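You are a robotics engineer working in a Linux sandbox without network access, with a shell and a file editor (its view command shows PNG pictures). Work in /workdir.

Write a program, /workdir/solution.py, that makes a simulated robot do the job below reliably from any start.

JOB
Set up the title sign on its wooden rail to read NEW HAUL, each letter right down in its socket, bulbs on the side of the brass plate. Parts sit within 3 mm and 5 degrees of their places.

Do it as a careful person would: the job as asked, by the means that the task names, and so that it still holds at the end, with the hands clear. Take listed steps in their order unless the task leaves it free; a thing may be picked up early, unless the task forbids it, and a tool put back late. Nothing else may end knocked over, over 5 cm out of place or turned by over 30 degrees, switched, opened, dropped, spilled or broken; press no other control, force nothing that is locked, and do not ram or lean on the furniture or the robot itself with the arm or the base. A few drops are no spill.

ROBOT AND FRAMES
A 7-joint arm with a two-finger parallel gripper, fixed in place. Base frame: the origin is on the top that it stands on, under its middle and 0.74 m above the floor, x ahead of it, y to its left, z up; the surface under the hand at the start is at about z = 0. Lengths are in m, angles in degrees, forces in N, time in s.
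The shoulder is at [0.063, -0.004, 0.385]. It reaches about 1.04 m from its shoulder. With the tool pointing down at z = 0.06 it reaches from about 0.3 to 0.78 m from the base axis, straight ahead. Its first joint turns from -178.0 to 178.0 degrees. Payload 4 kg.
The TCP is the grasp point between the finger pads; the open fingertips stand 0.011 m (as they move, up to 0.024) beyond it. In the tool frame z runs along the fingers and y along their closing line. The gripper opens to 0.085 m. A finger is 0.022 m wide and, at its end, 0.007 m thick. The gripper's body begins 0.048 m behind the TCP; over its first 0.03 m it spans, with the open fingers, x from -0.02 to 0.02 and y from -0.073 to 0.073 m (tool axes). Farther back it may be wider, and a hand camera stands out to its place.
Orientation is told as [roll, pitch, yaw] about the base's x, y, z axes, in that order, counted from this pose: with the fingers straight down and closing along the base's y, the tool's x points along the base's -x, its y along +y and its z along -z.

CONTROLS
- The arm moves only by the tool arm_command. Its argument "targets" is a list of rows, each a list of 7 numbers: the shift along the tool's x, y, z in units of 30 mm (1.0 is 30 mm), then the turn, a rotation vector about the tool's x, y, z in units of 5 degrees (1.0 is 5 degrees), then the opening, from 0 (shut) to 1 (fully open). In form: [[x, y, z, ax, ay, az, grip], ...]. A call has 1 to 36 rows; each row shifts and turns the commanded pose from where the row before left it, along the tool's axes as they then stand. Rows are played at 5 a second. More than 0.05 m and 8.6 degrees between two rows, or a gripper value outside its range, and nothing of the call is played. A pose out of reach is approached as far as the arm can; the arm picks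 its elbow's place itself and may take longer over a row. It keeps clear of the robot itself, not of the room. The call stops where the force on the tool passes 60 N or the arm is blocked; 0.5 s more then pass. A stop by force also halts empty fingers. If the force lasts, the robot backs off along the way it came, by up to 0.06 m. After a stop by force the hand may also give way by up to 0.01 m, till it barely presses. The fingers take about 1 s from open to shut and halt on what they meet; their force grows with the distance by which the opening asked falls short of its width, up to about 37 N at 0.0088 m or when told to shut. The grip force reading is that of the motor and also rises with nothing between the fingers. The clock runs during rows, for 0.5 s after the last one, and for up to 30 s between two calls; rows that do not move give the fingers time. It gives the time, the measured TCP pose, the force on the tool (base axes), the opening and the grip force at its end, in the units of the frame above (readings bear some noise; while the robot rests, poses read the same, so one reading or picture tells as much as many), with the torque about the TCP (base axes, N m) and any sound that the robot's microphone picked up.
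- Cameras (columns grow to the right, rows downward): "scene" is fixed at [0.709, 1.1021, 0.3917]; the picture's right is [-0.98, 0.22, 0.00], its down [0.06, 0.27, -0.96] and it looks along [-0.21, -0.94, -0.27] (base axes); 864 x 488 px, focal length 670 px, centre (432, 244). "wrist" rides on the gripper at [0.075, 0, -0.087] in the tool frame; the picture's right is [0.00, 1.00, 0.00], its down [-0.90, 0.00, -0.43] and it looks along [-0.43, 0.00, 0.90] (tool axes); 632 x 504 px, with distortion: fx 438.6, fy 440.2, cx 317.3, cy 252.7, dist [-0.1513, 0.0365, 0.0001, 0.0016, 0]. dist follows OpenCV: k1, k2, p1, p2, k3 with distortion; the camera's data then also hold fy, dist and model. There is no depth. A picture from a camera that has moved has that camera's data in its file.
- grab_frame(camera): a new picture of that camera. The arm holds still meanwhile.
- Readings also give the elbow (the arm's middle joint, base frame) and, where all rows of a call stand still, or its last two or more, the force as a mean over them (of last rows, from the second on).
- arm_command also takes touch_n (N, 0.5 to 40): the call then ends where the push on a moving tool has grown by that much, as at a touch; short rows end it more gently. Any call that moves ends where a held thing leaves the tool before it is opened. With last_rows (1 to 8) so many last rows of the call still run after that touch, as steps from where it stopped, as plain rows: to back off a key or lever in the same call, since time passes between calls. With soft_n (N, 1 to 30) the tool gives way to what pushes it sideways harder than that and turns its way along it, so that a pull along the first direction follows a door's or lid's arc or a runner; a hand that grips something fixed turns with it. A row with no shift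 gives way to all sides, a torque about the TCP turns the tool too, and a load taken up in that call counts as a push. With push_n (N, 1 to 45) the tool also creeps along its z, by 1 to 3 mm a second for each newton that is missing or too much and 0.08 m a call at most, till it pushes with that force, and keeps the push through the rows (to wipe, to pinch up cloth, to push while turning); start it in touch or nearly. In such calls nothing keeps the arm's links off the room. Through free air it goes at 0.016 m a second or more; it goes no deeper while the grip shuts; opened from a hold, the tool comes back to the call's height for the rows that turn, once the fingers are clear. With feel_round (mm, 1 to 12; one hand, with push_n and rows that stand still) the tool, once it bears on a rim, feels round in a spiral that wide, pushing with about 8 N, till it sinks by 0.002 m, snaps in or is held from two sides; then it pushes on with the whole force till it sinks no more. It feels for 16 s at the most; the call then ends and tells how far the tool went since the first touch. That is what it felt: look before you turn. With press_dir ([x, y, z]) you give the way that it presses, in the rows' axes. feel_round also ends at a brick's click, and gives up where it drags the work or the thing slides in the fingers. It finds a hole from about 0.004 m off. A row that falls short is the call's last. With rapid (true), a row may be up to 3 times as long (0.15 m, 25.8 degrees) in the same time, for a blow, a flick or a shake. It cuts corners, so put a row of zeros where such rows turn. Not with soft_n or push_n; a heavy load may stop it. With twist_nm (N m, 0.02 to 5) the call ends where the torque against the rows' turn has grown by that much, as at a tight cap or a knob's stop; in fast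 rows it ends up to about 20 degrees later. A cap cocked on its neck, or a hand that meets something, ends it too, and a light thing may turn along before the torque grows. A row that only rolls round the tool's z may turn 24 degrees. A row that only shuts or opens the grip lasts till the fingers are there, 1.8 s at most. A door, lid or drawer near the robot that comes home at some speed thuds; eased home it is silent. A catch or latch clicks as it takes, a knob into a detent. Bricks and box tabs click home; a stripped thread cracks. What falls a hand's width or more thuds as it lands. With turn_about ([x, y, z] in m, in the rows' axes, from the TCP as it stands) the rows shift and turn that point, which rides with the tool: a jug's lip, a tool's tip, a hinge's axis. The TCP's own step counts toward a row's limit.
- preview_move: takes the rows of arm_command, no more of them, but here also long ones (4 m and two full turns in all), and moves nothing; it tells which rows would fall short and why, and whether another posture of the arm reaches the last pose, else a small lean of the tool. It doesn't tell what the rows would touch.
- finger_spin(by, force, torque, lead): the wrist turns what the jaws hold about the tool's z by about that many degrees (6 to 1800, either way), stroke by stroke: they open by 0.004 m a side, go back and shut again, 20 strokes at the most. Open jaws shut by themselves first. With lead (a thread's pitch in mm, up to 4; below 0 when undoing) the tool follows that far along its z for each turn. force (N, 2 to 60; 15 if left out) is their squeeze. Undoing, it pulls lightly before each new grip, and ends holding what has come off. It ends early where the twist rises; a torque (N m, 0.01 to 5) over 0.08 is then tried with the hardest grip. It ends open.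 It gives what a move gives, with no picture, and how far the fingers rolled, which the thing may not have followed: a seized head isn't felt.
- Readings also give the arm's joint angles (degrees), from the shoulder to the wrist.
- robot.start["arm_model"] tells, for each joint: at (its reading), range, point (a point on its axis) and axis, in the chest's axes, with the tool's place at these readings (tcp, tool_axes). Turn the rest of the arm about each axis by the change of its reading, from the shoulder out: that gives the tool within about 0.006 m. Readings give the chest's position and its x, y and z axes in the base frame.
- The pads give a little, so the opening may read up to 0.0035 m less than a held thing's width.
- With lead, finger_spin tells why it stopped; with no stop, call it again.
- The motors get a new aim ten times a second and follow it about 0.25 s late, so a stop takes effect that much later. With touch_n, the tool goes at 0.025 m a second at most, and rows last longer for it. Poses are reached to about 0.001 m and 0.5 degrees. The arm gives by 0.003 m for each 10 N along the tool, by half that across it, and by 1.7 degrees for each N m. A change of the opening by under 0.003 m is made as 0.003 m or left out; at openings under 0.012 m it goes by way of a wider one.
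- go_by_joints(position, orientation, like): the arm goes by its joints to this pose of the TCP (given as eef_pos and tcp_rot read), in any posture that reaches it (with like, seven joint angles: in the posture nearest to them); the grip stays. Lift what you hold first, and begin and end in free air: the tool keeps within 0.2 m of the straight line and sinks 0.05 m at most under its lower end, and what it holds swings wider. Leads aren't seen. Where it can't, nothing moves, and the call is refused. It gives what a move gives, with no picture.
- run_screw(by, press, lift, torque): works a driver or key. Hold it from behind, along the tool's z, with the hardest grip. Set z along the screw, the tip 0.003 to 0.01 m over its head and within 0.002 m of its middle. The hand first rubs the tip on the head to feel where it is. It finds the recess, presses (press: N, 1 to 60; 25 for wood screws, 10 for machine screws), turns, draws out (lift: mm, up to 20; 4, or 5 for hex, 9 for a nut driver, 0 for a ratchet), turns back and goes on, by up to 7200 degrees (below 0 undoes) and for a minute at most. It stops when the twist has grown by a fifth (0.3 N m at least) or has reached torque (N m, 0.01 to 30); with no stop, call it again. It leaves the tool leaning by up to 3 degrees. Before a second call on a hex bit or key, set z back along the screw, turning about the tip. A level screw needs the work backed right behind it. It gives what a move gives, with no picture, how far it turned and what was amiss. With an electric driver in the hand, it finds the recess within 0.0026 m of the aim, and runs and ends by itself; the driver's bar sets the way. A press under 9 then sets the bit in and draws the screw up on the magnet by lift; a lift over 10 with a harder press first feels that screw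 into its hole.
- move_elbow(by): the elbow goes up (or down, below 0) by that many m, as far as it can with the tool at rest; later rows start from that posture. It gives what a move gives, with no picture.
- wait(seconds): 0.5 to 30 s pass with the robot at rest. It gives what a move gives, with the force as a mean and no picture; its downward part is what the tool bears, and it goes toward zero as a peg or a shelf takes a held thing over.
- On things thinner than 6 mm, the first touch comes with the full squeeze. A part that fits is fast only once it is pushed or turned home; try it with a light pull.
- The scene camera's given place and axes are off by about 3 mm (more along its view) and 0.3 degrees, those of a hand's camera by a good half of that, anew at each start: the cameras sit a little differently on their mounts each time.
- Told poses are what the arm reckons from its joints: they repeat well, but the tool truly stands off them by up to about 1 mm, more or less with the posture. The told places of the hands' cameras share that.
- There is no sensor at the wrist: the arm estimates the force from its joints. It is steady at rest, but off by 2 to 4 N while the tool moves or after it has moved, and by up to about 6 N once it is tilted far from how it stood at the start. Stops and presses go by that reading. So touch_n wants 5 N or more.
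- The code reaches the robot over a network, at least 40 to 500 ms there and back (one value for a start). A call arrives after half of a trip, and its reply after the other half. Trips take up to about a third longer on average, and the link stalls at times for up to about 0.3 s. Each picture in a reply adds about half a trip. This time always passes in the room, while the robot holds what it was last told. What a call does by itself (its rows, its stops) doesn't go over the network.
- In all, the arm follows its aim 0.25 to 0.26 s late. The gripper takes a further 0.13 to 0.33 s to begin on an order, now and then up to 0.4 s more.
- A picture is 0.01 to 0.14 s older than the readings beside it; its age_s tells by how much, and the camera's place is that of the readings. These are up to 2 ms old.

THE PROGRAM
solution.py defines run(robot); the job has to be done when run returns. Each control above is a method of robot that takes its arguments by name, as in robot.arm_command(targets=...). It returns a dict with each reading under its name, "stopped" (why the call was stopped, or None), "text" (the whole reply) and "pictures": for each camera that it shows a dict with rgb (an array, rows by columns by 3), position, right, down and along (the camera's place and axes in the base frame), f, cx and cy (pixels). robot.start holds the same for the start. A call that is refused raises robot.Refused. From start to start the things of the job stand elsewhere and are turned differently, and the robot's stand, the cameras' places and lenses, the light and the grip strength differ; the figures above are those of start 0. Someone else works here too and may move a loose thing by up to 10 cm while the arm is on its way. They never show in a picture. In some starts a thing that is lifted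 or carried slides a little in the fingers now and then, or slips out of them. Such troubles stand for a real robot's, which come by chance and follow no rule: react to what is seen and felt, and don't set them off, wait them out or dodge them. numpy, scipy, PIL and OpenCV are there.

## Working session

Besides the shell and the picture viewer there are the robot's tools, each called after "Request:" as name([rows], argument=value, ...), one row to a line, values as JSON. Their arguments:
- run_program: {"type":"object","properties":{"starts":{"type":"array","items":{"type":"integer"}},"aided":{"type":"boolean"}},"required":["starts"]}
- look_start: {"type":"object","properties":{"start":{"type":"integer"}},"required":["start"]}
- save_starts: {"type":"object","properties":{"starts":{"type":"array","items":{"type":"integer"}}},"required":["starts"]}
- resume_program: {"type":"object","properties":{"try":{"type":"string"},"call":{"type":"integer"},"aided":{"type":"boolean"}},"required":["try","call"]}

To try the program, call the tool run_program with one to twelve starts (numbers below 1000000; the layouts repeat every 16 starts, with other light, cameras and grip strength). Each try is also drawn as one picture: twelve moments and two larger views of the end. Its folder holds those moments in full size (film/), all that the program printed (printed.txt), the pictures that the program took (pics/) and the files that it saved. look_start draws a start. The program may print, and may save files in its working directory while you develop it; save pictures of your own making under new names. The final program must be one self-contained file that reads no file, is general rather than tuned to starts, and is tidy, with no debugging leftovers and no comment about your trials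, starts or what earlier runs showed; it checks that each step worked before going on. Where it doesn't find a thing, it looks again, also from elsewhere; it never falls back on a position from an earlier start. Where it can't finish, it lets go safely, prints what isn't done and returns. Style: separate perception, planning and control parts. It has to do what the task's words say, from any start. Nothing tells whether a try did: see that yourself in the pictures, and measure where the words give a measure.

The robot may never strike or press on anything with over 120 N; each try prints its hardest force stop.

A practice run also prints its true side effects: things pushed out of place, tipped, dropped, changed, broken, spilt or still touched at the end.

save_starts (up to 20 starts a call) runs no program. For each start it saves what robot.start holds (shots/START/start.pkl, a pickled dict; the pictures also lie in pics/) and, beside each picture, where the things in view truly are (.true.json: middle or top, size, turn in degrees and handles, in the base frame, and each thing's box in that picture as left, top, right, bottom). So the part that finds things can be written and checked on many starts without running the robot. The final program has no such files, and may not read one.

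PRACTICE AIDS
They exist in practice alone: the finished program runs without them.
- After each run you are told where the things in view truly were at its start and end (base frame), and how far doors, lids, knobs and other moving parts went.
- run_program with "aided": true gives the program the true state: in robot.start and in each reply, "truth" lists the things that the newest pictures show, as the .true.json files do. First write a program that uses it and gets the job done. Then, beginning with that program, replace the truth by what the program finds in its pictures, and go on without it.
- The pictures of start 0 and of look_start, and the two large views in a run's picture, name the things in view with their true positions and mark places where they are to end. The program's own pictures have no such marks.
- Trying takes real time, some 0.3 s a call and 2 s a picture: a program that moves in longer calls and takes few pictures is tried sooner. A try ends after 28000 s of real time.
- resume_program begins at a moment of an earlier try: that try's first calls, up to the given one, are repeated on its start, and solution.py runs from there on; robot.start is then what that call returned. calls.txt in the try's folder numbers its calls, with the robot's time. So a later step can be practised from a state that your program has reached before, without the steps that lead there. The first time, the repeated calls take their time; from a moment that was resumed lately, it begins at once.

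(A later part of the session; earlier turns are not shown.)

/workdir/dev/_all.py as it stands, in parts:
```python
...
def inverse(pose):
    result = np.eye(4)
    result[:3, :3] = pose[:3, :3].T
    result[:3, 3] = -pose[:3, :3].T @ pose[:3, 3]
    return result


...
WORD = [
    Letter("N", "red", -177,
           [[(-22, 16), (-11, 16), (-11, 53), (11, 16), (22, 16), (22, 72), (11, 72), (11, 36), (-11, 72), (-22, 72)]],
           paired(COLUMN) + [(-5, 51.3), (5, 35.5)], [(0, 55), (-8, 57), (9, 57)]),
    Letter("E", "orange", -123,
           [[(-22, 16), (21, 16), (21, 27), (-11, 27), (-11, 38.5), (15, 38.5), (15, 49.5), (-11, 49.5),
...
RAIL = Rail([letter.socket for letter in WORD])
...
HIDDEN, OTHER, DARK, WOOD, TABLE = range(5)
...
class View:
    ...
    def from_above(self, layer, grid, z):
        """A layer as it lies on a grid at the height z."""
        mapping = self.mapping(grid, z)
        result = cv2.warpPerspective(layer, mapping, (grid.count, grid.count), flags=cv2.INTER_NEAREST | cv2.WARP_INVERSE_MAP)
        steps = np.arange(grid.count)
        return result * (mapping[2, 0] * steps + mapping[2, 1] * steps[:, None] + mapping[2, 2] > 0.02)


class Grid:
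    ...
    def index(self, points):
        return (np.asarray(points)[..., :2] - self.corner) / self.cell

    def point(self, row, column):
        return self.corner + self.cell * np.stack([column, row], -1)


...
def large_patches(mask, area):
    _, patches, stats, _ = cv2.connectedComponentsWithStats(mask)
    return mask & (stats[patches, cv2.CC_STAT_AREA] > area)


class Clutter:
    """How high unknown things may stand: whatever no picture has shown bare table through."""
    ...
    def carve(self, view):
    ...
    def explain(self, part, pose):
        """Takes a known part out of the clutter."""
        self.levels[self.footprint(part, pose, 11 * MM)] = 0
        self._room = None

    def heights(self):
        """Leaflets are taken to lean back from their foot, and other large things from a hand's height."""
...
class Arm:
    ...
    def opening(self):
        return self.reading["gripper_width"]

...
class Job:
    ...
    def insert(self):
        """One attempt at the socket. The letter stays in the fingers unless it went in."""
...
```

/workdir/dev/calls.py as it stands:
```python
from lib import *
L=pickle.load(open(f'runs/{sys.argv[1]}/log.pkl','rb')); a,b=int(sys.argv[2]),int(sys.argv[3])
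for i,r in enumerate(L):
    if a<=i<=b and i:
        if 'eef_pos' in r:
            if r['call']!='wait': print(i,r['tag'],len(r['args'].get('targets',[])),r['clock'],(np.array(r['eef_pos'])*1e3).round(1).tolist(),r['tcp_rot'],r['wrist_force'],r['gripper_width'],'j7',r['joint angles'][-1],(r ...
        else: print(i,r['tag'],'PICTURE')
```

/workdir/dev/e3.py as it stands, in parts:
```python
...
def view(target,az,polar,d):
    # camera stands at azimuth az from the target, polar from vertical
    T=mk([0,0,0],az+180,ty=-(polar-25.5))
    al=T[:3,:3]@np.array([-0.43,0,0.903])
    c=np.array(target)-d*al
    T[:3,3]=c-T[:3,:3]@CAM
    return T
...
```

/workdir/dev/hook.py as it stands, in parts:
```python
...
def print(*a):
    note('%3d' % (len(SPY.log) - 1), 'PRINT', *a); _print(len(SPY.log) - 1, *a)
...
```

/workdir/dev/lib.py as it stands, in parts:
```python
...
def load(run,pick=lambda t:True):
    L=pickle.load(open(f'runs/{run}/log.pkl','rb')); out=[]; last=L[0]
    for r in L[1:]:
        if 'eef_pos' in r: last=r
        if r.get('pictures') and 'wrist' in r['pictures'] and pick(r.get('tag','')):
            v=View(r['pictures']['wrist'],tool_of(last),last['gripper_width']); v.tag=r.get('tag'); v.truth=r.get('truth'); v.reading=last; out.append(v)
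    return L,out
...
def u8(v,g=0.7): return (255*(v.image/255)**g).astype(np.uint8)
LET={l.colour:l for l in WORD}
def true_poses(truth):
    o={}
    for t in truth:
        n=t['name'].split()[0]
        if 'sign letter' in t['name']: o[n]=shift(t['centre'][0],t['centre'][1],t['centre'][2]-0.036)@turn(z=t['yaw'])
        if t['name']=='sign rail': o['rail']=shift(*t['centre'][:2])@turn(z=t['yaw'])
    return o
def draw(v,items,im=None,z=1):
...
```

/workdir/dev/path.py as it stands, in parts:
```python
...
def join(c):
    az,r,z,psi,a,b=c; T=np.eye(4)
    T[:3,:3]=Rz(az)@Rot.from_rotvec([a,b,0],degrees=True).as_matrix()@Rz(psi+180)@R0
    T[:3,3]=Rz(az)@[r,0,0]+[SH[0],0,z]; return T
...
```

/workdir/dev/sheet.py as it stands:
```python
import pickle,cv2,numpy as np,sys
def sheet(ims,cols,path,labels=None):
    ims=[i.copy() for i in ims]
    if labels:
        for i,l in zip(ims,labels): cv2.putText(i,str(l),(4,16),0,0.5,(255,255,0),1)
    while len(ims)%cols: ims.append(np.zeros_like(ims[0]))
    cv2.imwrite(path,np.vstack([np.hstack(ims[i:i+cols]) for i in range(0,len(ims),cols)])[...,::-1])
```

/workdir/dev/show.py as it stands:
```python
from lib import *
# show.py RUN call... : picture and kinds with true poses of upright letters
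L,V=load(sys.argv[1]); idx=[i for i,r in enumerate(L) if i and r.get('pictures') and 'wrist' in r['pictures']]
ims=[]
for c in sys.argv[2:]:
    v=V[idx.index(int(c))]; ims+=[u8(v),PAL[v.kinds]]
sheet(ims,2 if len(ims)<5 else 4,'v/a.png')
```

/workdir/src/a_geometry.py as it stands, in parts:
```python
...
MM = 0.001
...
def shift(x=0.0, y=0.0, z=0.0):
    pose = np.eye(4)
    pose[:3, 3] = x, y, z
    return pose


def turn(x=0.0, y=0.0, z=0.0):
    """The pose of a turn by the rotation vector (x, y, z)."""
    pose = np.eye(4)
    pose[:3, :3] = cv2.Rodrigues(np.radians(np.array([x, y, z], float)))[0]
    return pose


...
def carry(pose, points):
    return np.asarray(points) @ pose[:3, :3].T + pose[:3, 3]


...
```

Request:
run_program(starts=[11,14,20,22,24,25,29,31], aided=true)

```text
start 11: the program ran to its end; ended at 497 s after 246 calls; force stops 0; side effects: none; picture: runs/013_start11/film.png
truly, at the start (base frame, m): sign rail middle [0.587, 0.191, 0.015], turned -135.0 degrees; red sign letter middle [0.348, 0.243, 0.036], turned 1.0 degrees; orange sign letter middle [0.532, 0.321, 0.036], turned -147.0 degrees; yellow sign letter middle [0.706, 0.142, 0.036], turned -31.0 degrees; green sign letter middle [0.493, -0.052, 0.036], turned 78.0 degrees; teal sign letter middle [0.761, 0.207, 0.036], turned -89.0 degrees; blue sign letter middle [0.542, 0.458, 0.036], turned -82.0 degrees; purple sign letter middle [0.483, 0.273, 0.036], turned -26.0 degrees; pink sign letter middle [0.449, 0.194, 0.036], turned -120.0 degrees; shock mount middle [0.346, 0.035, 0.022], turned -135.0 degrees
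truly, at the end (base frame, m): sign rail middle [0.587, 0.191, 0.015], turned -135.0 degrees; red sign letter middle [0.712, 0.317, 0.054], turned -135.0 degrees; orange sign letter middle [0.674, 0.278, 0.054], turned -135.0 degrees; yellow sign letter middle [0.636, 0.24, 0.054], turned -135.0 degrees; green sign letter middle [0.576, 0.18, 0.054], turned -135.0 degrees; teal sign letter middle [0.539, 0.142, 0.054], turned -135.0 degrees; blue sign letter middle [0.5, 0.103, 0.054], turned -135.0 degrees; purple sign letter middle [0.462, 0.065, 0.054], turned -135.0 degrees; pink sign letter middle [0.449, 0.194, 0.036], turned -120.0 degrees; shock mount middle [0.346, 0.035, 0.022], turned -135.0 degrees; grey sign letter middle [0.622, 0.085, 0.036], turned -130.0 degrees; microphone stem middle [0.265, -0.004, 0.023], turned -135.0 degrees; microphone body middle [0.378, -0.088, 0.046], turned -135.0 degrees; microphone capsule middle [0.194, -0.046, 0.009], turned -135.0 degrees; sign leaflet middle [0.777, -0.015, 0.133], turned -135.0 degrees
246 The sign reads NEW HAUL.
calls 247 clock 497.2 cpu 48

start 14: the program ran to its end; ended at 538 s after 288 calls; force stops 0; side effects: none; picture: runs/013_start14/film.png
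truly, at the start (base frame, m): sign rail middle [0.513, 0.142, 0.015], turned -137.0 degrees; red sign letter middle [0.29, 0.155, 0.036], turned -30.0 degrees; orange sign letter middle [0.429, 0.291, 0.036], turned -48.0 degrees; yellow sign letter middle [0.615, 0.096, 0.036], turned 63.0 degrees; green sign letter middle [0.454, -0.063, 0.036], turned 48.0 degrees; teal sign letter middle [0.662, 0.171, 0.036], turned -123.0 degrees; blue sign letter middle [0.464, 0.387, 0.036], turned 158.0 degrees; purple sign letter middle [0.466, 0.229, 0.036], turned -122.0 degrees; pink sign letter middle [0.378, 0.124, 0.036], turned -120.0 degrees
truly, at the end (base frame, m): sign rail middle [0.513, 0.141, 0.015], turned -138.0 degrees; red sign letter middle [0.644, 0.261, 0.054], turned -137.0 degrees; orange sign letter middle [0.604, 0.224, 0.054], turned -138.0 degrees; yellow sign letter middle [0.564, 0.188, 0.054], turned -138.0 degrees; green sign letter middle [0.502, 0.131, 0.054], turned -138.0 degrees; teal sign letter middle [0.463, 0.095, 0.054], turned -138.0 degrees; blue sign letter middle [0.423, 0.058, 0.054], turned -138.0 degrees; purple sign letter middle [0.382, 0.022, 0.054], turned -138.0 degrees; pink sign letter middle [0.378, 0.124, 0.036], turned -120.0 degrees; shock mount middle [0.276, -0.035, 0.022], turned -135.0 degrees; grey sign letter middle [0.552, 0.014, 0.036], turned -130.0 degrees; microphone stem middle [0.194, -0.074, 0.023], turned -135.0 degrees; microphone body middle [0.308, -0.159, 0.046], turned -135.0 degrees; sign leaflet middle [0.692, -0.062, 0.133], turned -142.0 degrees
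46 E: it is not where it was
69 E: it is not where it was
288 The sign reads NEW HAUL.
calls 289 clock 537.5 cpu 75

start 20: the program ran to its end; ended at 547 s after 283 calls; force stops 0; side effects: none; picture: runs/013_start20/film.png
truly, at the start (base frame, m): sign rail middle [0.516, 0.12, 0.015], turned -135.0 degrees; red sign letter middle [0.283, 0.219, 0.036], turned 70.0 degrees; orange sign letter middle [0.42, 0.248, 0.036], turned 150.0 degrees; yellow sign letter middle [0.603, 0.086, 0.036], turned 109.0 degrees; green sign letter middle [0.493, -0.035, 0.036], turned -147.0 degrees; teal sign letter middle [0.672, 0.135, 0.036], turned 168.0 degrees; blue sign letter middle [0.544, 0.275, 0.036], turned -134.0 degrees; purple sign letter middle [0.476, 0.201, 0.036], turned 143.0 degrees; pink sign letter middle [0.378, 0.124, 0.036], turned -120.0 degrees; grey sign letter middle [0.552, 0.014, 0.036], turned -130.0 degrees
truly, at the end (base frame, m): sign rail middle [0.516, 0.12, 0.015], turned -135.0 degrees; red sign letter middle [0.641, 0.245, 0.054], turned -135.0 degrees; orange sign letter middle [0.603, 0.207, 0.054], turned -135.0 degrees; yellow sign letter middle [0.565, 0.169, 0.054], turned -135.0 degrees; green sign letter middle [0.506, 0.109, 0.054], turned -135.0 degrees; teal sign letter middle [0.468, 0.071, 0.054], turned -135.0 degrees; blue sign letter middle [0.429, 0.033, 0.054], turned -135.0 degrees; purple sign letter middle [0.391, -0.005, 0.054], turned -136.0 degrees; pink sign letter middle [0.378, 0.124, 0.036], turned -120.0 degrees; shock mount middle [0.276, -0.035, 0.022], turned -135.0 degrees; grey sign letter middle [0.552, 0.014, 0.036], turned -130.0 degrees; microphone stem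 middle [0.194, -0.074, 0.023], turned -135.0 degrees; microphone body middle [0.308, -0.159, 0.046], turned -135.0 degrees; microphone capsule middle [0.124, -0.117, 0.009], turned -135.0 degrees
283 The sign reads NEW HAUL.
calls 284 clock 547.2 cpu 58

start 22: the program ran to its end; ended at 462 s after 248 calls; force stops 0; side effects: none; picture: runs/013_start22/film.png
truly, at the start (base frame, m): sign rail middle [0.503, 0.115, 0.015], turned -138.0 degrees; red sign letter middle [0.246, 0.137, 0.036], turned -98.0 degrees; orange sign letter middle [0.495, 0.328, 0.036], turned -102.0 degrees; yellow sign letter middle [0.692, 0.113, 0.036], turned -3.0 degrees; green sign letter middle [0.5, -0.028, 0.036], turned -6.0 degrees; teal sign letter middle [0.743, 0.231, 0.036], turned 54.0 degrees; blue sign letter middle [0.613, 0.416, 0.036], turned 7.0 degrees; purple sign letter middle [0.453, 0.222, 0.036], turned -81.0 degrees; grey sign letter middle [0.552, 0.014, 0.036], turned -130.0 degrees; sign leaflet middle [0.713, -0.078, 0.133], turned -134.0 degrees; pink sign letter middle [0.378, 0.124, 0.036], turned -120.0 degrees; shock mount middle [0.276, -0.035, 0.022], turned -135.0 degrees; microphone body middle [0.308, -0.159, 0.046], turned -135.0 degrees
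truly, at the end (base frame, m): sign rail middle [0.503, 0.114, 0.015], turned -138.0 degrees; red sign letter middle [0.635, 0.232, 0.054], turned -138.0 degrees; orange sign letter middle [0.594, 0.196, 0.054], turned -138.0 degrees; yellow sign letter middle [0.554, 0.16, 0.054], turned -138.0 degrees; green sign letter middle [0.491, 0.104, 0.054], turned -138.0 degrees; teal sign letter middle [0.452, 0.068, 0.054], turned -138.0 degrees; blue sign letter middle [0.411, 0.032, 0.054], turned -138.0 degrees; purple sign letter middle [0.371, -0.004, 0.054], turned -139.0 degrees; pink sign letter middle [0.378, 0.124, 0.036], turned -120.0 degrees; shock mount middle [0.276, -0.035, 0.022], turned -135.0 degrees; grey sign letter middle [0.552, 0.014, 0.036], turned -130.0 degrees; microphone stem middle [0.194, -0.074, 0.023], turned -135.0 degrees; microphone body middle [0.308, -0.159, 0.046], turned -135.0 degrees; microphone capsule middle [0.124, -0.117, 0.009], turned -135.0 degrees
248 The sign reads NEW HAUL.
calls 249 clock 461.5 cpu 50

start 24: the program ran to its end; ended at 542 s after 272 calls; force stops 0; side effects: none; picture: runs/013_start24/film.png
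truly, at the start (base frame, m): sign rail middle [0.537, 0.167, 0.015], turned -138.0 degrees; red sign letter middle [0.338, 0.142, 0.036], turned -136.0 degrees; orange sign letter middle [0.427, 0.306, 0.036], turned -86.0 degrees; yellow sign letter middle [0.703, 0.139, 0.036], turned -59.0 degrees; green sign letter middle [0.527, -0.088, 0.036], turned -132.0 degrees; teal sign letter middle [0.738, 0.192, 0.036], turned 169.0 degrees; blue sign letter middle [0.544, 0.301, 0.036], turned 166.0 degrees; purple sign letter middle [0.501, 0.252, 0.036], turned -168.0 degrees; light switch rocker middle [0.555, -0.414, 0.403], turned to 7.0 degrees (shut -7.0, open 7.0); microphone body middle [0.343, -0.124, 0.046], turned -135.0 degrees; microphone leaflet middle [0.409, -0.381, 0.133], turned -135.0 degrees; grey sign letter middle [0.587, 0.049, 0.036], turned -130.0 degrees; shock mount middle [0.311, 0.0, 0.022], turned -135.0 degrees; sign leaflet middle [0.784, -0.008, 0.133], turned -135.0 degrees; microphone base middle [0.222, -0.193, 0.016], turned -135.0 degrees; microphone stem middle [0.23, -0.039, 0.023], turned -135.0 degrees
truly, at the end (base frame, m): sign rail middle [0.536, 0.167, 0.015], turned -138.0 degrees; red sign letter middle [0.668, 0.286, 0.054], turned -138.0 degrees; orange sign letter middle [0.628, 0.249, 0.054], turned -138.0 degrees; yellow sign letter middle [0.588, 0.213, 0.054], turned -138.0 degrees; green sign letter middle [0.526, 0.156, 0.054], turned -138.0 degrees; teal sign letter middle [0.485, 0.12, 0.054], turned -138.0 degrees; blue sign letter middle [0.445, 0.084, 0.054], turned -138.0 degrees; purple sign letter middle [0.406, 0.048, 0.054], turned -137.0 degrees; pink sign letter middle [0.414, 0.159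, 0.036], turned -120.0 degrees; shock mount middle [0.311, 0.0, 0.022], turned -135.0 degrees; grey sign letter middle [0.587, 0.049, 0.036], turned -130.0 degrees; microphone stem middle [0.23, -0.039, 0.023], turned -135.0 degrees; microphone body middle [0.343, -0.124, 0.046], turned -135.0 degrees; microphone capsule middle [0.159, -0.081, 0.009], turned -135.0 degrees
truly, parts that move: light switch rocker turns from -7 (shut) to 7 (open) degrees: 7 at the start, 7 to 7 on the way, 7 at the end
272 The sign reads NEW HAUL.
calls 273 clock 541.8 cpu 66

start 25: the program ran to its end; ended at 2446 s after 948 calls; force stops 0; side effects: none; picture: runs/013_start25/film.png
truly, at the start (base frame, m): sign rail middle [0.596, 0.182, 0.015], turned -136.0 degrees; red sign letter middle [0.359, 0.182, 0.036], turned 134.0 degrees; orange sign letter middle [0.454, 0.338, 0.036], turned 84.0 degrees; yellow sign letter middle [0.687, 0.14, 0.036], turned 114.0 degrees; green sign letter middle [0.441, -0.059, 0.036], turned 2.0 degrees; teal sign letter middle [0.803, 0.229, 0.036], turned 66.0 degrees; blue sign letter middle [0.618, 0.354, 0.036], turned 171.0 degrees; purple sign letter middle [0.561, 0.334, 0.036], turned -49.0 degrees; grey sign letter middle [0.622, 0.085, 0.036], turned -130.0 degrees; pink sign letter middle [0.449, 0.194, 0.036], turned -120.0 degrees; shock mount middle [0.346, 0.035, 0.022], turned -135.0 degrees; microphone body middle [0.378, -0.088, 0.046], turned -135.0 degrees; sign leaflet middle [0.829, 0.038, 0.133], turned -133.0 degrees; microphone stem middle [0.265, -0.004, 0.023], turned -135.0 degrees
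truly, at the end (base frame, m): sign rail middle [0.596, 0.182, 0.015], turned -136.0 degrees; red sign letter middle [0.724, 0.304, 0.054], turned -136.0 degrees; orange sign letter middle [0.685, 0.267, 0.054], turned -136.0 degrees; yellow sign letter middle [0.646, 0.23, 0.054], turned -136.0 degrees; green sign letter middle [0.585, 0.172, 0.054], turned -136.0 degrees; teal sign letter middle [0.667, 0.152, 0.011], turned -37.0 degrees; blue sign letter middle [0.507, 0.097, 0.054], turned -136.0 degrees; purple sign letter middle [0.468, 0.06, 0.054], turned -136.0 degrees; pink sign letter middle [0.449, 0.194, 0.036], turned -120.0 degrees; grey sign letter middle [0.62, 0.079, 0.036], turned -133.0 degrees; shock mount middle [0.346, 0.035, 0.022], turned -135.0 degrees; microphone stem middle [0.265, -0.004, 0.023], turned -135.0 degrees; microphone body middle [0.378, -0.088, 0.046], turned -135.0 degrees; microphone capsule middle [0.194, -0.046, 0.009], turned -135.0 degrees
truly, parts that move: light switch rocker turns from -7 (shut) to 7 (open) degrees: 7 at the start, 7 to 7 on the way, 7 at the end
158 A: it slipped out of the fingers
177 A: the hand has no room to take it
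196 A: the hand has no room to take it
215 A: the hand has no room to take it
234 A: the hand has no room to take it
253 A: the hand has no room to take it
272 A: the hand has no room to take it
291 A: the hand has no room to take it
310 A: the hand has no room to take it
330 A: the hand has no room to take it
368 U: it caught on the socket's rim
381 U: it caught on the socket's rim
459 A: the fingers met something on their way down
479 A: the hand has no room to take it
498 A: the hand has no room to take it
528 A: the fingers met something on their way down
559 A: the fingers met something on their way down
579 A: the hand has no room to take it
598 A: the hand has no room to take it
628 A: the fingers met something on their way down
649 A: the hand has no room to take it
678 A: the fingers met something on their way down
708 A: the hand has no room to take it
728 A: the hand has no room to take it
747 A: the hand has no room to take it
768 A: the hand has no room to take it
797 A: the fingers met something on their way down
828 A: the fingers met something on their way down
848 A: the hand has no room to take it
876 A: the fingers met something on their way down
896 A: the hand has no room to take it
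925 A: the fingers met something on their way down
948 Not done: A
calls 949 clock 2446.1 cpu 699

start 29: the program ran to its end; ended at 421 s after 239 calls; force stops 0; side effects: none; picture: runs/013_start29/film.png
truly, at the start (base frame, m): sign rail middle [0.552, 0.148, 0.015], turned -135.0 degrees; red sign letter middle [0.329, 0.262, 0.036], turned -84.0 degrees; orange sign letter middle [0.612, 0.317, 0.036], turned 122.0 degrees; yellow sign letter middle [0.655, 0.126, 0.036], turned -119.0 degrees; green sign letter middle [0.513, -0.013, 0.036], turned 70.0 degrees; teal sign letter middle [0.699, 0.188, 0.036], turned -144.0 degrees; blue sign letter middle [0.578, 0.496, 0.036], turned 158.0 degrees; purple sign letter middle [0.503, 0.334, 0.036], turned -134.0 degrees; pink sign letter middle [0.414, 0.159, 0.036], turned -120.0 degrees
truly, at the end (base frame, m): sign rail middle [0.552, 0.148, 0.015], turned -135.0 degrees; red sign letter middle [0.678, 0.272, 0.054], turned -135.0 degrees; orange sign letter middle [0.64, 0.234, 0.054], turned -135.0 degrees; yellow sign letter middle [0.601, 0.196, 0.054], turned -135.0 degrees; green sign letter middle [0.541, 0.137, 0.054], turned -135.0 degrees; teal sign letter middle [0.503, 0.099, 0.054], turned -135.0 degrees; blue sign letter middle [0.464, 0.061, 0.054], turned -135.0 degrees; purple sign letter middle [0.426, 0.024, 0.054], turned -135.0 degrees; pink sign letter middle [0.414, 0.159, 0.036], turned -120.0 degrees; shock mount middle [0.311, 0.0, 0.022], turned -135.0 degrees; grey sign letter middle [0.587, 0.049, 0.036], turned -130.0 degrees; microphone stem middle [0.23, -0.039, 0.023], turned -135.0 degrees; microphone body middle [0.343, -0.124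, 0.046], turned -135.0 degrees; sign leaflet middle [0.703, -0.025, 0.133], turned -135.0 degrees
truly, parts that move: light switch rocker turns from -7 (shut) to 7 (open) degrees: 7 at the start, 7 to 7 on the way, 7 at the end
239 The sign reads NEW HAUL.
calls 240 clock 421.0 cpu 44

start 31: the program ran to its end; ended at 670 s after 322 calls; force stops 0; side effects: none; picture: runs/013_start31/film.png
truly, at the start (base frame, m): sign rail middle [0.3, 0.493, 0.015], turned -91.0 degrees; red sign letter middle [0.109, 0.324, 0.036], turned 132.0 degrees; orange sign letter middle [0.229, 0.661, 0.036], turned -85.0 degrees; yellow sign letter middle [0.394, 0.529, 0.036], turned 11.0 degrees; green sign letter middle [0.387, 0.37, 0.036], turned 150.0 degrees; teal sign letter middle [0.394, 0.691, 0.036], turned -20.0 degrees; blue sign letter middle [0.137, 0.603, 0.036], turned -81.0 degrees; purple sign letter middle [0.13, 0.486, 0.036], turned 113.0 degrees; grey sign letter middle [0.38, 0.45, 0.036], turned -85.0 degrees; pink sign letter middle [0.18, 0.405, 0.036], turned -75.0 degrees; microphone body middle [0.33, 0.155, 0.046], turned -90.0 degrees; shock mount middle [0.22, 0.22, 0.022], turned -90.0 degrees; sign leaflet middle [0.565, 0.532, 0.133], turned -90.0 degrees; microphone stem middle [0.19, 0.135, 0.023], turned -90.0 degrees; microphone base middle [0.293, 0.02, 0.016], turned -90.0 degrees; microphone capsule middle [0.17, 0.055, 0.009], turned -90.0 degrees
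truly, at the end (base frame, m): sign rail middle [0.3, 0.492, 0.015], turned -91.0 degrees; red sign letter middle [0.303, 0.669, 0.054], turned -91.0 degrees; orange sign letter middle [0.302, 0.615, 0.054], turned -91.0 degrees; yellow sign letter middle [0.302, 0.561, 0.054], turned -91.0 degrees; green sign letter middle [0.3, 0.477, 0.054], turned -91.0 degrees; teal sign letter middle [0.299, 0.423, 0.054], turned -91.0 degrees; blue sign letter middle [0.298, 0.369, 0.054], turned -91.0 degrees; purple sign letter middle [0.297, 0.315, 0.054], turned -91.0 degrees; pink sign letter middle [0.18, 0.405, 0.036], turned -75.0 degrees; shock mount middle [0.22, 0.22, 0.022], turned -90.0 degrees; grey sign letter middle [0.38, 0.45, 0.036], turned -85.0 degrees; microphone stem middle [0.19, 0.135, 0.023], turned -90.0 degrees; microphone body middle [0.33, 0.155, 0.046], turned -90.0 degrees; microphone capsule middle [0.17, 0.055, 0.009], turned -90.0 degrees; sign leaflet middle [0.565, 0.532, 0.133], turned -90.0 degrees
truly, parts that move: light switch rocker turns from -7 (shut) to 7 (open) degrees: 7 at the start, 7 to 7 on the way, 7 at the end
49 E: something nearby has moved
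76 E: something nearby has moved
161 H: something nearby has moved
322 The sign reads NEW HAUL.
calls 323 clock 670.1 cpu 96
```

```bash
cd /workdir && grep -n " A " runs/013_start25/notes.txt | sed -n 1,24p | cut -c1-170; grep -n " A " runs/013_start25/notes.txt | grep -A3 -B1 "seat" | sed -n 10,24p | cut -c1-170; python dev/calls.py 013_start25 156 159;  python dev/calls.py 013_start25 452 460; python dev/show.py 013_start25 171 174 177 456
```

```text
7: 10 find_standing A ov 0.98 sup 0.92 shown 2.0 bulbs 0 lead 11 at [801.8 229.0 -0.6 -0.1 -0.0 66.2]
48:137 plan_transfer A seat True cost 3.2 hold [-7.8 0.0 -61.8 -0.0 15.0 0.0] roll 5 open 40
49:146 track_letter A ov 1.00 sup 0.98 shown 0.4 bulbs 0 lead 0 at [801.6 230.0 -0.9 -0.0 -0.0 65.8] moved [0.9 0.5 -0.9 -0.0 0.0 -0.5]
50:149 track_letter A ov 1.00 sup 0.98 shown 0.5 bulbs 0 lead 0 at [801.7 229.9 -2.5 -0.1 0.2 65.8] moved [-0.1 -0.1 -2.5 0.0 0.2 0.0]
51:155 find_held A ov 0.99 sup 0.96 moved [-0.4 1.2 -2.0 -0.1 0.0 -0.0]
57:167 find_standing A None
62:177 find_at_socket A None
63:177 find_standing A None
64:177 find_fallen A ov 0.94 sup 0.84 shown 2.9 bulbs 0 lead 22 at [689.1 182.7 12.3 90.8 -30.5 -27.7]
66:177 plan_transfer A NONE
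72:186 find_standing A None
77:196 find_at_socket A None
78:196 find_standing A None
79:196 find_fallen A ov 0.94 sup 0.86 shown 2.9 bulbs 0 lead 22 at [689.1 182.7 11.8 90.6 -29.9 -28.2]
81:196 plan_transfer A NONE
87:205 find_standing A None
92:215 find_at_socket A None
93:215 find_standing A None
94:215 find_fallen A ov 0.94 sup 0.86 shown 2.9 bulbs 0 lead 22 at [689.3 182.6 12.4 90.7 -30.3 -27.8]
96:215 plan_transfer A NONE
102:224 find_standing A None
107:234 find_at_socket A None
108:234 find_standing A None
109:234 find_fallen A ov 0.94 sup 0.86 shown 2.9 bulbs 0 lead 22 at [689.2 182.6 11.9 90.7 -30.0 -28.0]
240:457 track_letter A ov 0.99 sup 0.86 shown 1.0 bulbs 0 lead 0 at [688.7 183.7 10.4 90.0 -30.6 -27.9] moved [0.2 -0.2 0.3 -0.5 0.1 0.2]
246:469 find_standing A None
--
283:517 find_fallen A ov 0.94 sup 0.84 shown 2.9 bulbs 0 lead 21 at [689.2 182.7 12.2 90.7 -30.2 -27.9]
285:517 plan_transfer A seat False cost 4.4 hold [0.0 -11.0 -36.0 0.0 -127.3 -127.3] roll 0 open 83
286:523 track_letter A ov 0.99 sup 0.84 shown 1.0 bulbs 0 lead 0 at [689.5 183.4 12.6 89.6 -30.3 -27.8] moved [-0.2 0.3 -0.8 -1.0 -0.1 0.5]
287:526 track_letter A ov 1.00 sup 0.78 shown 1.0 bulbs 0 lead 0 at [689.8 183.0 11.0 88.9 -30.5 -27.9] moved [0.5 -1.6 0.3 -0.6 -0.2 0.2]
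293:539 find_standing A None
--
300:549 find_fallen A ov 0.94 sup 0.86 shown 2.9 bulbs 0 lead 22 at [689.1 182.7 12.0 90.5 -30.2 -27.9]
302:549 plan_transfer A seat False cost 5.9 hold [0.0 -11.0 -36.0 -90.0 -0.0 -0.0] roll 0 open 83
303:554 track_letter A ov 0.98 sup 0.90 shown 1.0 bulbs 0 lead 0 at [688.9 184.1 10.9 90.8 -31.0 -27.9] moved [-1.0 -1.2 -0.8 0.5 -0.5 0.4]
304:557 track_letter A ov 0.98 sup 0.85 shown 1.0 bulbs 0 lead 0 at [688.6 183.8 10.7 90.3 -31.0 -27.8] moved [-0.1 -0.2 0.4 -0.4 0.1 0.2]
310:569 find_standing A None
--
156 insert/go 4 327.4 [796.6, 222.8, 198.7] [5.0, 14.9, -114.3] [1.9, 0.0, -2.6] 0.0179 j7 43.6 
157 insert/go 32 329.9 [785.5, 220.2, 200.1] [-2.8, 10.2, -159.3] [1.6, 0.7, -0.3] 0.0 j7 -0.2 stopped in row 9: the held thing left the tool; the commanded pose is 
158 insert/go/open 3 332.0 [785.4, 220.2, 200.0] [-2.8, 10.2, -159.2] [1.6, 0.4, -0.6] 0.0299 j7 -0.1 
159 survey/go 22 337.3 [600.0, 151.8, 406.7] [0.1, 3.4, 80.6] [1.2, 0.2, -1.3] 0.0299 j7 -117.8 
452 pick/open 3 1063.6 [666.9, 153.9, 120.1] [-4.3, -0.2, 143.4] [1.2, 0.0, 1.3] 0.0835 j7 -56.9 
454 pick PICTURE
455 pick/move 2 1066.7 [666.5, 154.7, 68.2] [-4.0, 0.2, 142.9] [1.3, -0.1, -1.0] 0.0835 j7 -57.9 
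457 pick PICTURE
458 pick/move 1 1069.6 [665.8, 154.5, 64.3] [-3.7, 0.8, 142.9] [1.9, -0.4, 0.2] 0.0835 j7 -59.6 
459 pick 6 1071.6 [667.3, 154.7, 47.0] [-3.5, 0.8, 142.9] [1.6, 0.2, 1.1] 0.0839 j7 -59.5 stopped in row 4: the force on the tool changed by as much as was aske
460 survey/go 3 1073.1 [665.9, 153.5, 160.2] [-3.7, 0.8, 142.9] [1.6, 0.6, -0.4] 0.0835 j7 -58.0 Traceback (most recent call last):
  File "/workdir/dev/show.py", line 6, in <module>
    v=V[idx.index(int(c))]; ims+=[u8(v),PAL[v.kinds]]
        ~~~~~~~~~^^^^^^^^
ValueError: 456 is not in list
```

```bash
cd /workdir && python - <<'E'
import sys; sys.path.insert(0,'dev')
from lib import *
L,V=load('013_start25'); idx=[i for i,r in enumerate(L) if i and r.get('pictures') and 'wrist' in r['pictures']]
print([i for i in idx if 165<i<180 or 440<i<460])
P=shift(.6891,.1827,.012)@turn(90.7,-30.2,-27.9)
ims=[u8(V[idx.index(i)])[:, :] for i in (174,177,454)]+[draw(V[idx.index(457)],[(WORD[4],P)])]
sheet(ims,2,'v/a.png')
E
```

```text
[167, 171, 174, 177, 443, 446, 449, 454, 457]
```

View /workdir/v/a.png

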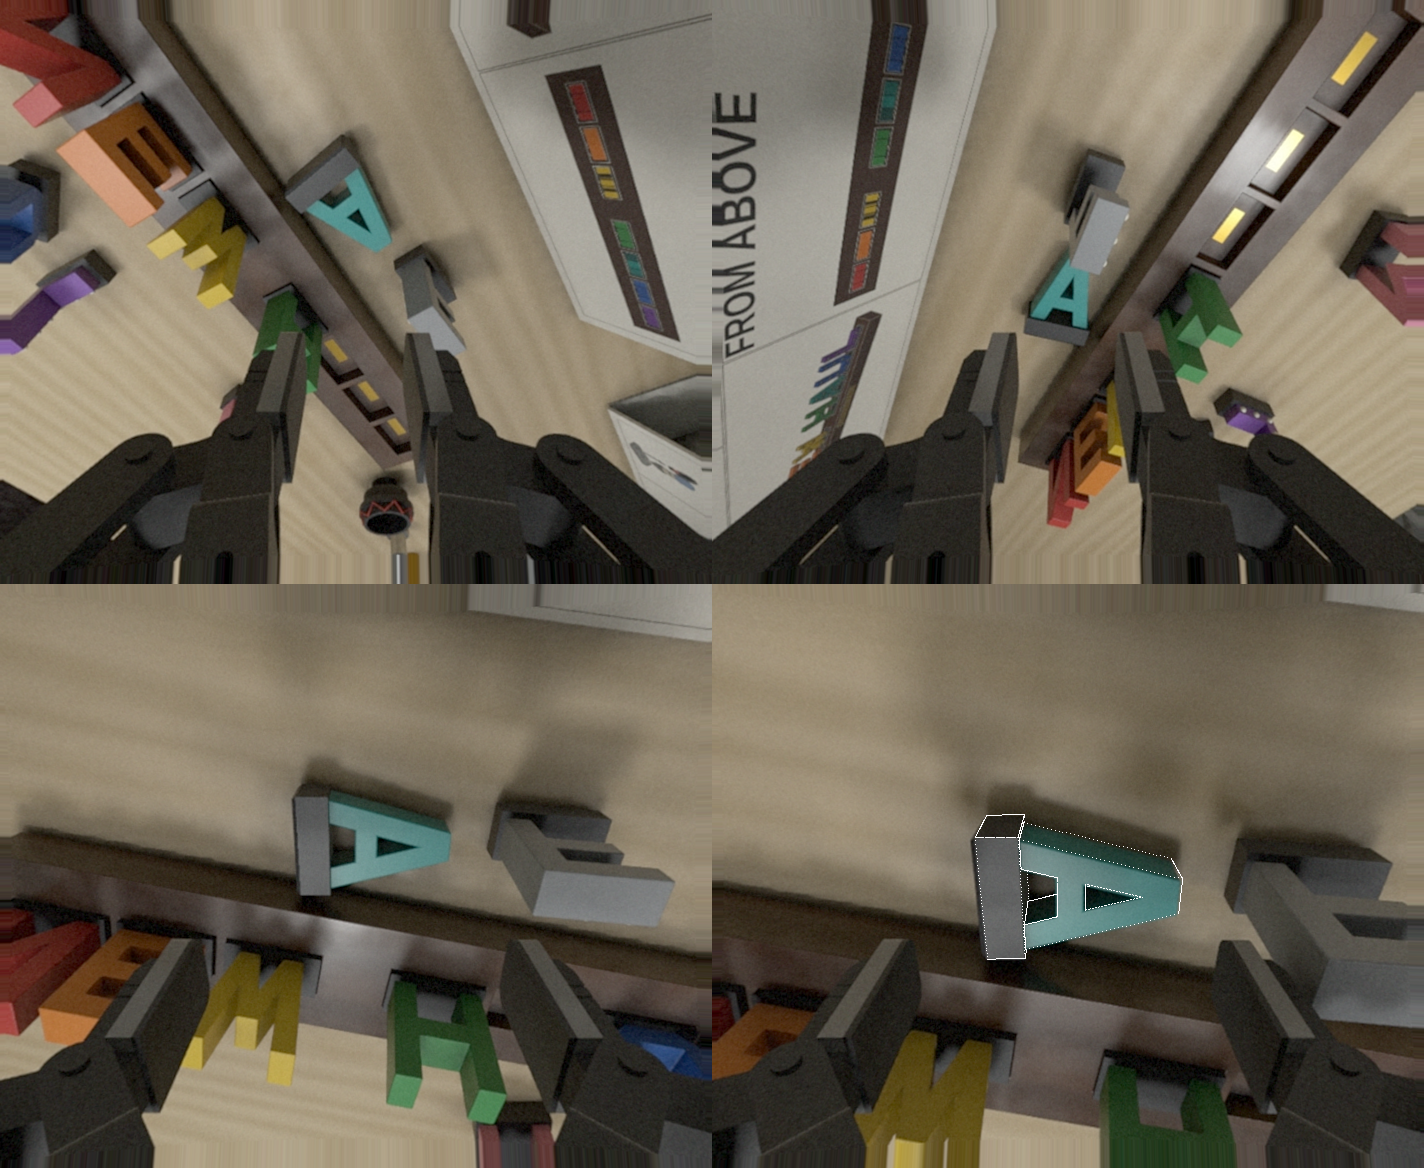

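```bash
cd /workdir && cat > dev/t18.py <<'E'
from lib import *
L,V=load('013_start25'); idx=[i for i,r in enumerate(L) if i and r.get('pictures') and 'wrist' in r['pictures']]
F=shift(.622,.085,0)@turn(z=-130)
for group in ([i for i in idx if 158<i<=167],[i for i in idx if 158<i<=177],[i for i in idx if 430<i<=449],[i for i in idx if i<150]):
    c=Clutter(np.array([.596,.182]))
    for i in group: c.carve(V[idx.index(i)])
    h=c.heights(); pts=carry(F,[[(x,y,0) for x in np.arange(-40,41,5)*MM] for y in np.arange(-20,21,5)*MM]); col,row=np.moveaxis(np.rint(c.grid.index(pts)).astype(int),-1,0)
    print(len(group)); print('\n'.join(' '.join('%2d'%round(x*100) if x else ' .' for x in r) for r in h[row,col]))
E
python dev/t18.py; grep " E " runs/013_start14/notes.txt | grep track | cut -c1-170; grep "PRINT\|track" runs/013_start31/notes.txt | sed -n 1,14p | cut -c1-150
```

```text
3
 .  .  .  .  .  .  .  .  .  .  .  .  .  .  .  .  .
 .  .  .  .  .  5  . 12  .  .  6  4  .  .  .  .  .
 .  .  3  4 11 14 12 12 11 10  9  9  4  .  .  .  .
 .  .  3  7 13 14 13 12 11 10 10  9  8  .  .  .  .
 .  .  4 11 11 11 12 10 11 10  9  8  8  4  .  .  .
 .  .  .  8  8  8  8  8  8  9  7  8  7  3  .  .  .
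 .  .  .  5  7  7  6  7  5  7  7  6  6  .  .  .  .
 .  .  2  2  4  4  2  3  5  3  3  .  4  .  .  .  .
 .  .  .  3  2  .  .  .  .  .  .  .  .  .  .  .  .
6
 .  .  .  .  .  .  .  .  .  .  .  .  .  .  .  .  .
 .  .  .  .  .  5  .  7  .  .  2  2  .  .  .  .  .
 .  .  .  .  8  9  9  7  8  8  3  3  3  .  .  .  .
 .  .  .  7  9  9 10 10  9 10  9  9  4  .  .  .  .
 .  .  . 11 11  9 10 10 11 10  9  8  8  3  .  .  .
 .  .  .  8  8  8  8  8  8  9  7  8  4  2  .  .  .
 .  .  .  2  7  7  6  7  5  7  7  3  3  .  .  .  .
 .  .  .  .  4  4  2  3  5  3  3  .  2  .  .  .  .
 .  .  .  1  1  .  .  .  .  .  .  .  .  .  .  .  .
6
 .  .  .  .  .  .  .  .  .  .  .  .  .  .  .  .  .
 1  .  .  3  .  6  6  7  .  .  2  2  .  .  .  .  .
 .  .  .  5  8  9  9  7  8  8  8  8  3  .  .  .  .
 .  .  .  5  9  9 10 10  9 10  9 11  3  .  .  .  .
 .  .  . 16 16  9 10 11 11 12 12 12 12  3  .  .  .
 .  .  .  3  5 16 16 16 12 13 14 13  4  2  .  .  .
 .  .  .  2 16 16 16 16  5 14 14  3  2  .  .  .  .
 .  .  .  .  4 16  6  6  5  5  4  .  2  .  .  .  .
 .  .  .  1  1  .  .  5  4  .  .  .  .  .  .  .  .
29
 .  .  .  .  .  .  .  .  .  .  .  .  .  .  .  .  .
 .  .  .  .  .  .  .  9  .  .  4  .  .  .  .  .  .
 .  .  .  .  8 10 10  9  9  9  3  3  3  .  .  .  .
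 .  .  .  4  2 10 10  9  9  9  8  8  4  .  .  .  .
 .  .  .  3  3  1  9  9  9  9  8  4  4  1  .  .  .
 .  .  .  4  3  4  1  1  8  8  8  3  3  .  .  .  .
 .  .  .  3  2  2  1  7  .  .  8  2  2  .  .  .  .
 .  .  .  .  2  1  .  .  .  .  2  1  2  .  .  .  .
 .  .  .  1  1  .  .  .  .  .  .  1  .  .  .  .  .
 46 track_letter E ov 0.34 sup 0.98 shown 0.7 bulbs 0 lead 0 at [430.3 288.7 0.0 -0.5 -0.3 -47.5] moved [3.3 -0.5 0.0 -0.3 -0.4 -0.2]
 69 track_letter E ov 0.51 sup 0.98 shown 0.7 bulbs 0 lead 0 at [430.5 288.8 0.6 -0.1 -0.2 -48.0] moved [2.4 -0.2 0.6 -0.1 -0.2 -0.5]
 93 track_letter E ov 0.73 sup 0.99 shown 0.7 bulbs 0 lead 0 at [430.1 288.6 0.0 -0.4 -0.2 -47.1] moved [2.3 -0.8 0.0 -0.3 -0.3 0.4]
 96 track_letter E ov 0.98 sup 0.97 shown 0.8 bulbs 0 lead 0 at [430.0 288.6 0.4 -0.0 -0.3 -47.5] moved [-0.1 -0.1 0.4 0.1 -0.3 -0.4]
 15 track_letter N ov 1.00 sup 0.94 shown 0.7 bulbs 0 lead 0 at [110.1 326.9 -1.9 -0.0 -0.3 131.9] moved [1.8 -3.6 -1.9 -0.2 -0.1 -0.9]
 18 track_letter N ov 1.00 sup 0.80 shown 0.8 bulbs 0 lead 0 at [110.0 326.2 -1.8 0.1 -0.2 131.6] moved [-0.5 0.5 -1.8 -0.1 -0.2 -0.2]
 46 track_letter E ov 1.00 sup 0.97 shown 0.7 bulbs 0 lead 0 at [227.7 658.4 -0.8 -0.1 -0.1 -85.6] moved [3.0 -0.5 -0.8 -0.0 -0.1 -0.9]
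 49 track_letter E ov 1.00 sup 0.92 shown 0.8 bulbs 0 lead 0 at [227.6 658.5 -1.1 0.0 0.0 -85.6] moved [-0.1 -0.2 -1.1 -0.0 0.0 0.0]
 49 PRINT E: something nearby has moved
 73 track_letter E ov 1.00 sup 0.95 shown 0.7 bulbs 0 lead 0 at [227.7 658.2 -0.9 -0.1 -0.0 -85.7] moved [2.6 -2.3 -0.9 -0.0 -0.1 -0.2]
 76 track_letter E ov 1.00 sup 0.91 shown 0.8 bulbs 0 lead 0 at [227.8 658.6 -1.1 -0.1 -0.1 -85.6] moved [-0.4 0.1 -1.1 0.0 -0.1 0.1]
 76 PRINT E: something nearby has moved
100 track_letter E ov 1.00 sup 0.96 shown 0.7 bulbs 0 lead 0 at [227.7 658.6 -1.1 0.0 0.0 -85.7] moved [2.1 -2.3 -1.1 0.0 0.0 -0.2]
103 track_letter E ov 1.00 sup 0.95 shown 0.8 bulbs 0 lead 0 at [227.6 658.8 -1.3 -0.3 -0.3 -85.6] moved [-0.1 -0.1 -1.3 -0.0 -0.4 0.1]
130 track_letter W ov 0.94 sup 0.96 shown 0.7 bulbs 0 lead 0 at [396.7 526.5 -0.5 -0.0 -0.2 10.6] moved [-0.0 -1.8 -0.5 -0.1 -0.2 -0.2]
133 track_letter W ov 0.80 sup 0.87 shown 0.7 bulbs 0 lead 0 at [396.6 527.1 -1.0 0.2 -0.5 10.3] moved [-0.0 0.5 -1.0 0.1 -0.6 -0.3]
161 track_letter H ov 1.00 sup 0.94 shown 0.7 bulbs 0 lead 0 at [387.3 371.9 -1.2 -0.1 -0.1 149.6] moved [3.7 -0.5 -1.2 -0.1 0.0 2.8]
161 PRINT H: something nearby has moved
```

```bash
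cd /workdir && python dev/show.py 013_start31 49 161 && python - <<'E'
import cv2
im=cv2.imread('/workdir/v/a.png'); cv2.imwrite('/workdir/v/a.png',cv2.resize(im,None,fx=.75,fy=.75,interpolation=cv2.INTER_AREA))
E
```

```text
(no output)
```

View /workdir/v/a.png

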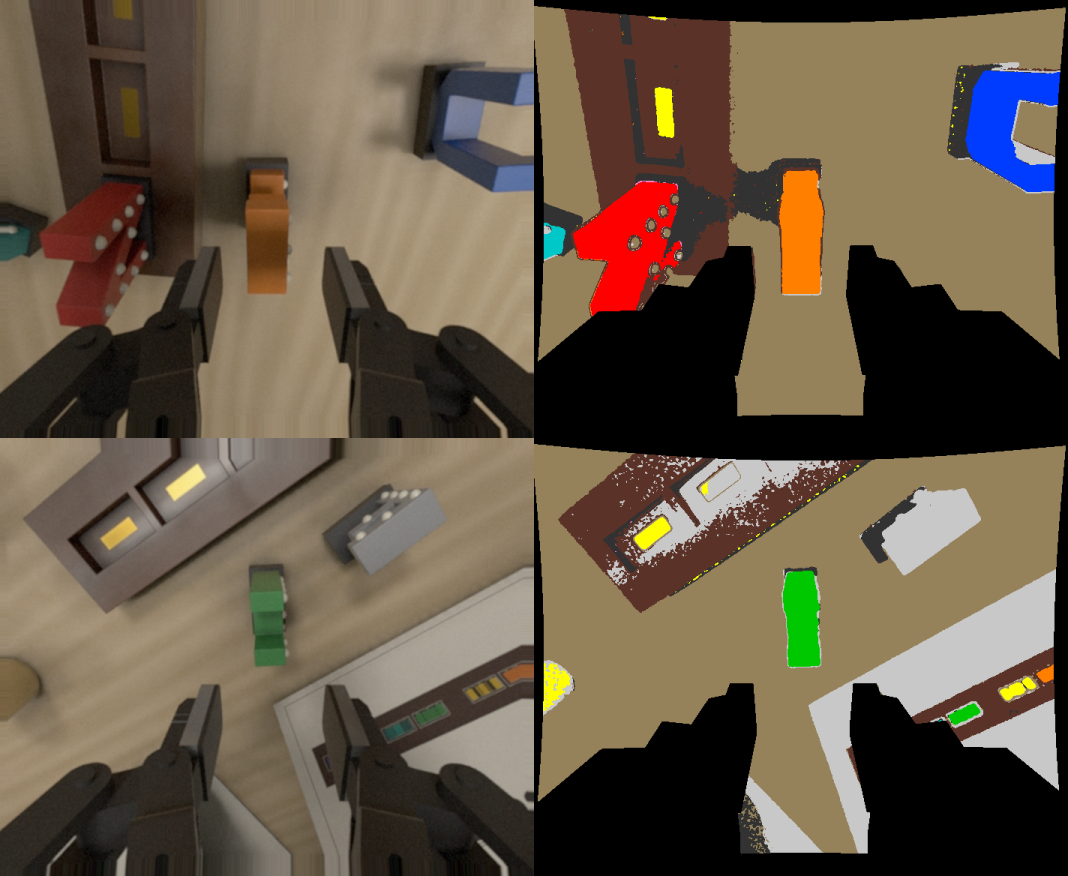

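```bash
cd /workdir && cat > dev/t18.py <<'E'
from lib import *
import _all
def carve(self, view, side, grad, er, dark):
    light = np.log(cv2.GaussianBlur(view.image.sum(2), (0, 0), 1.2) + 30)
    table = np.uint8((view.kinds == TABLE) & (np.hypot(*np.gradient(light)) < grad) & (view.image.max(2) > dark*view.level))
    sc=view.focal/max(view.eye[2]-0.05,.05)
    table = large_patches(cv2.erode(table, np.ones((er,er), np.uint8)), max(2500,(side*sc)**2))
    for level in range(12):
        bare = view.from_above(table, self.grid, level * self.LAYER) > 0
        self.levels[bare & (self.levels > level)] = level
cfg=[(0,.045,3,0),(.06,.045,3,0),(.06,.03,3,0),(.06,.045,3,.5),(.06,.045,3,.6),(0,.045,3,.6)]
for run in ['013_start25','013_start31','013_start14','013_start20','013_start24','013_start29','012_start3','012_start12','012_start7']:
    L,V=load(run); T={}
    for v in V[:3]: T.update(true_poses(v.truth))
    F=T['grey']; out=[]
    for k in cfg:
        c=Clutter(T['rail'][:3,3]); res=[]
        for n,v in enumerate(V[:32]):
            if 'insert' in v.tag or (n>3 and v.reading['gripper_width']<0.02): continue
            carve(c,v,*k)
            if n==2:
                for name,P in T.items():
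                    if name in LET: c.explain(LET[name],P)
                c.explain(RAIL,T['rail']); 
                rows,cols=np.nonzero(c.levels>1); p=c.grid.point(rows,cols); q=carry(inverse(T['rail']),np.c_[p,0*rows]); ph=np.sum((np.abs(q[:,0])<.2)&(q[:,1]>-.25)&(q[:,1]<.1))
        pts=carry(F,[[(x,y,0) for x in np.arange(-18,19,4)*MM] for y in np.arange(-5,6,5)*MM]); col,row=np.moveaxis(np.rint(c.grid.index(pts)).astype(int),-1,0)
        out.append('%.2f/%3d'%(np.mean(c.levels[row,col]>=7),ph))
    print(run,out)
E
python dev/t18.py
```

```text
013_start25 ['0.77/135', '0.77/135', '0.77/182', '1.00/135', '1.00/139', '1.00/139']
013_start31 ['0.17/154', '0.17/154', '0.97/193', '0.90/160', '0.90/163', '0.90/163']
013_start14 ['0.20/108', '0.20/108', '0.97/165', '0.97/119', '0.97/133', '0.97/133']
013_start20 ['1.00/117', '1.00/117', '1.00/148', '1.00/117', '1.00/119', '1.00/119']
013_start24 ['0.30/ 80', '0.90/ 80', '0.90/114', '0.90/ 81', '0.90/ 87', '0.90/ 87']
013_start29 ['1.00/122', '1.00/122', '1.00/187', '1.00/122', '1.00/132', '1.00/132']
012_start3 ['0.77/ 79', '0.77/ 79', '0.77/134', '0.77/ 79', '0.77/ 84', '0.77/ 84']
012_start12 ['0.77/103', '0.77/103', '0.77/135', '0.77/103', '1.00/103', '1.00/103']
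012_start7 ['0.07/113', '0.93/113', '0.93/189', '0.93/113', '0.93/113', '0.93/113']
```

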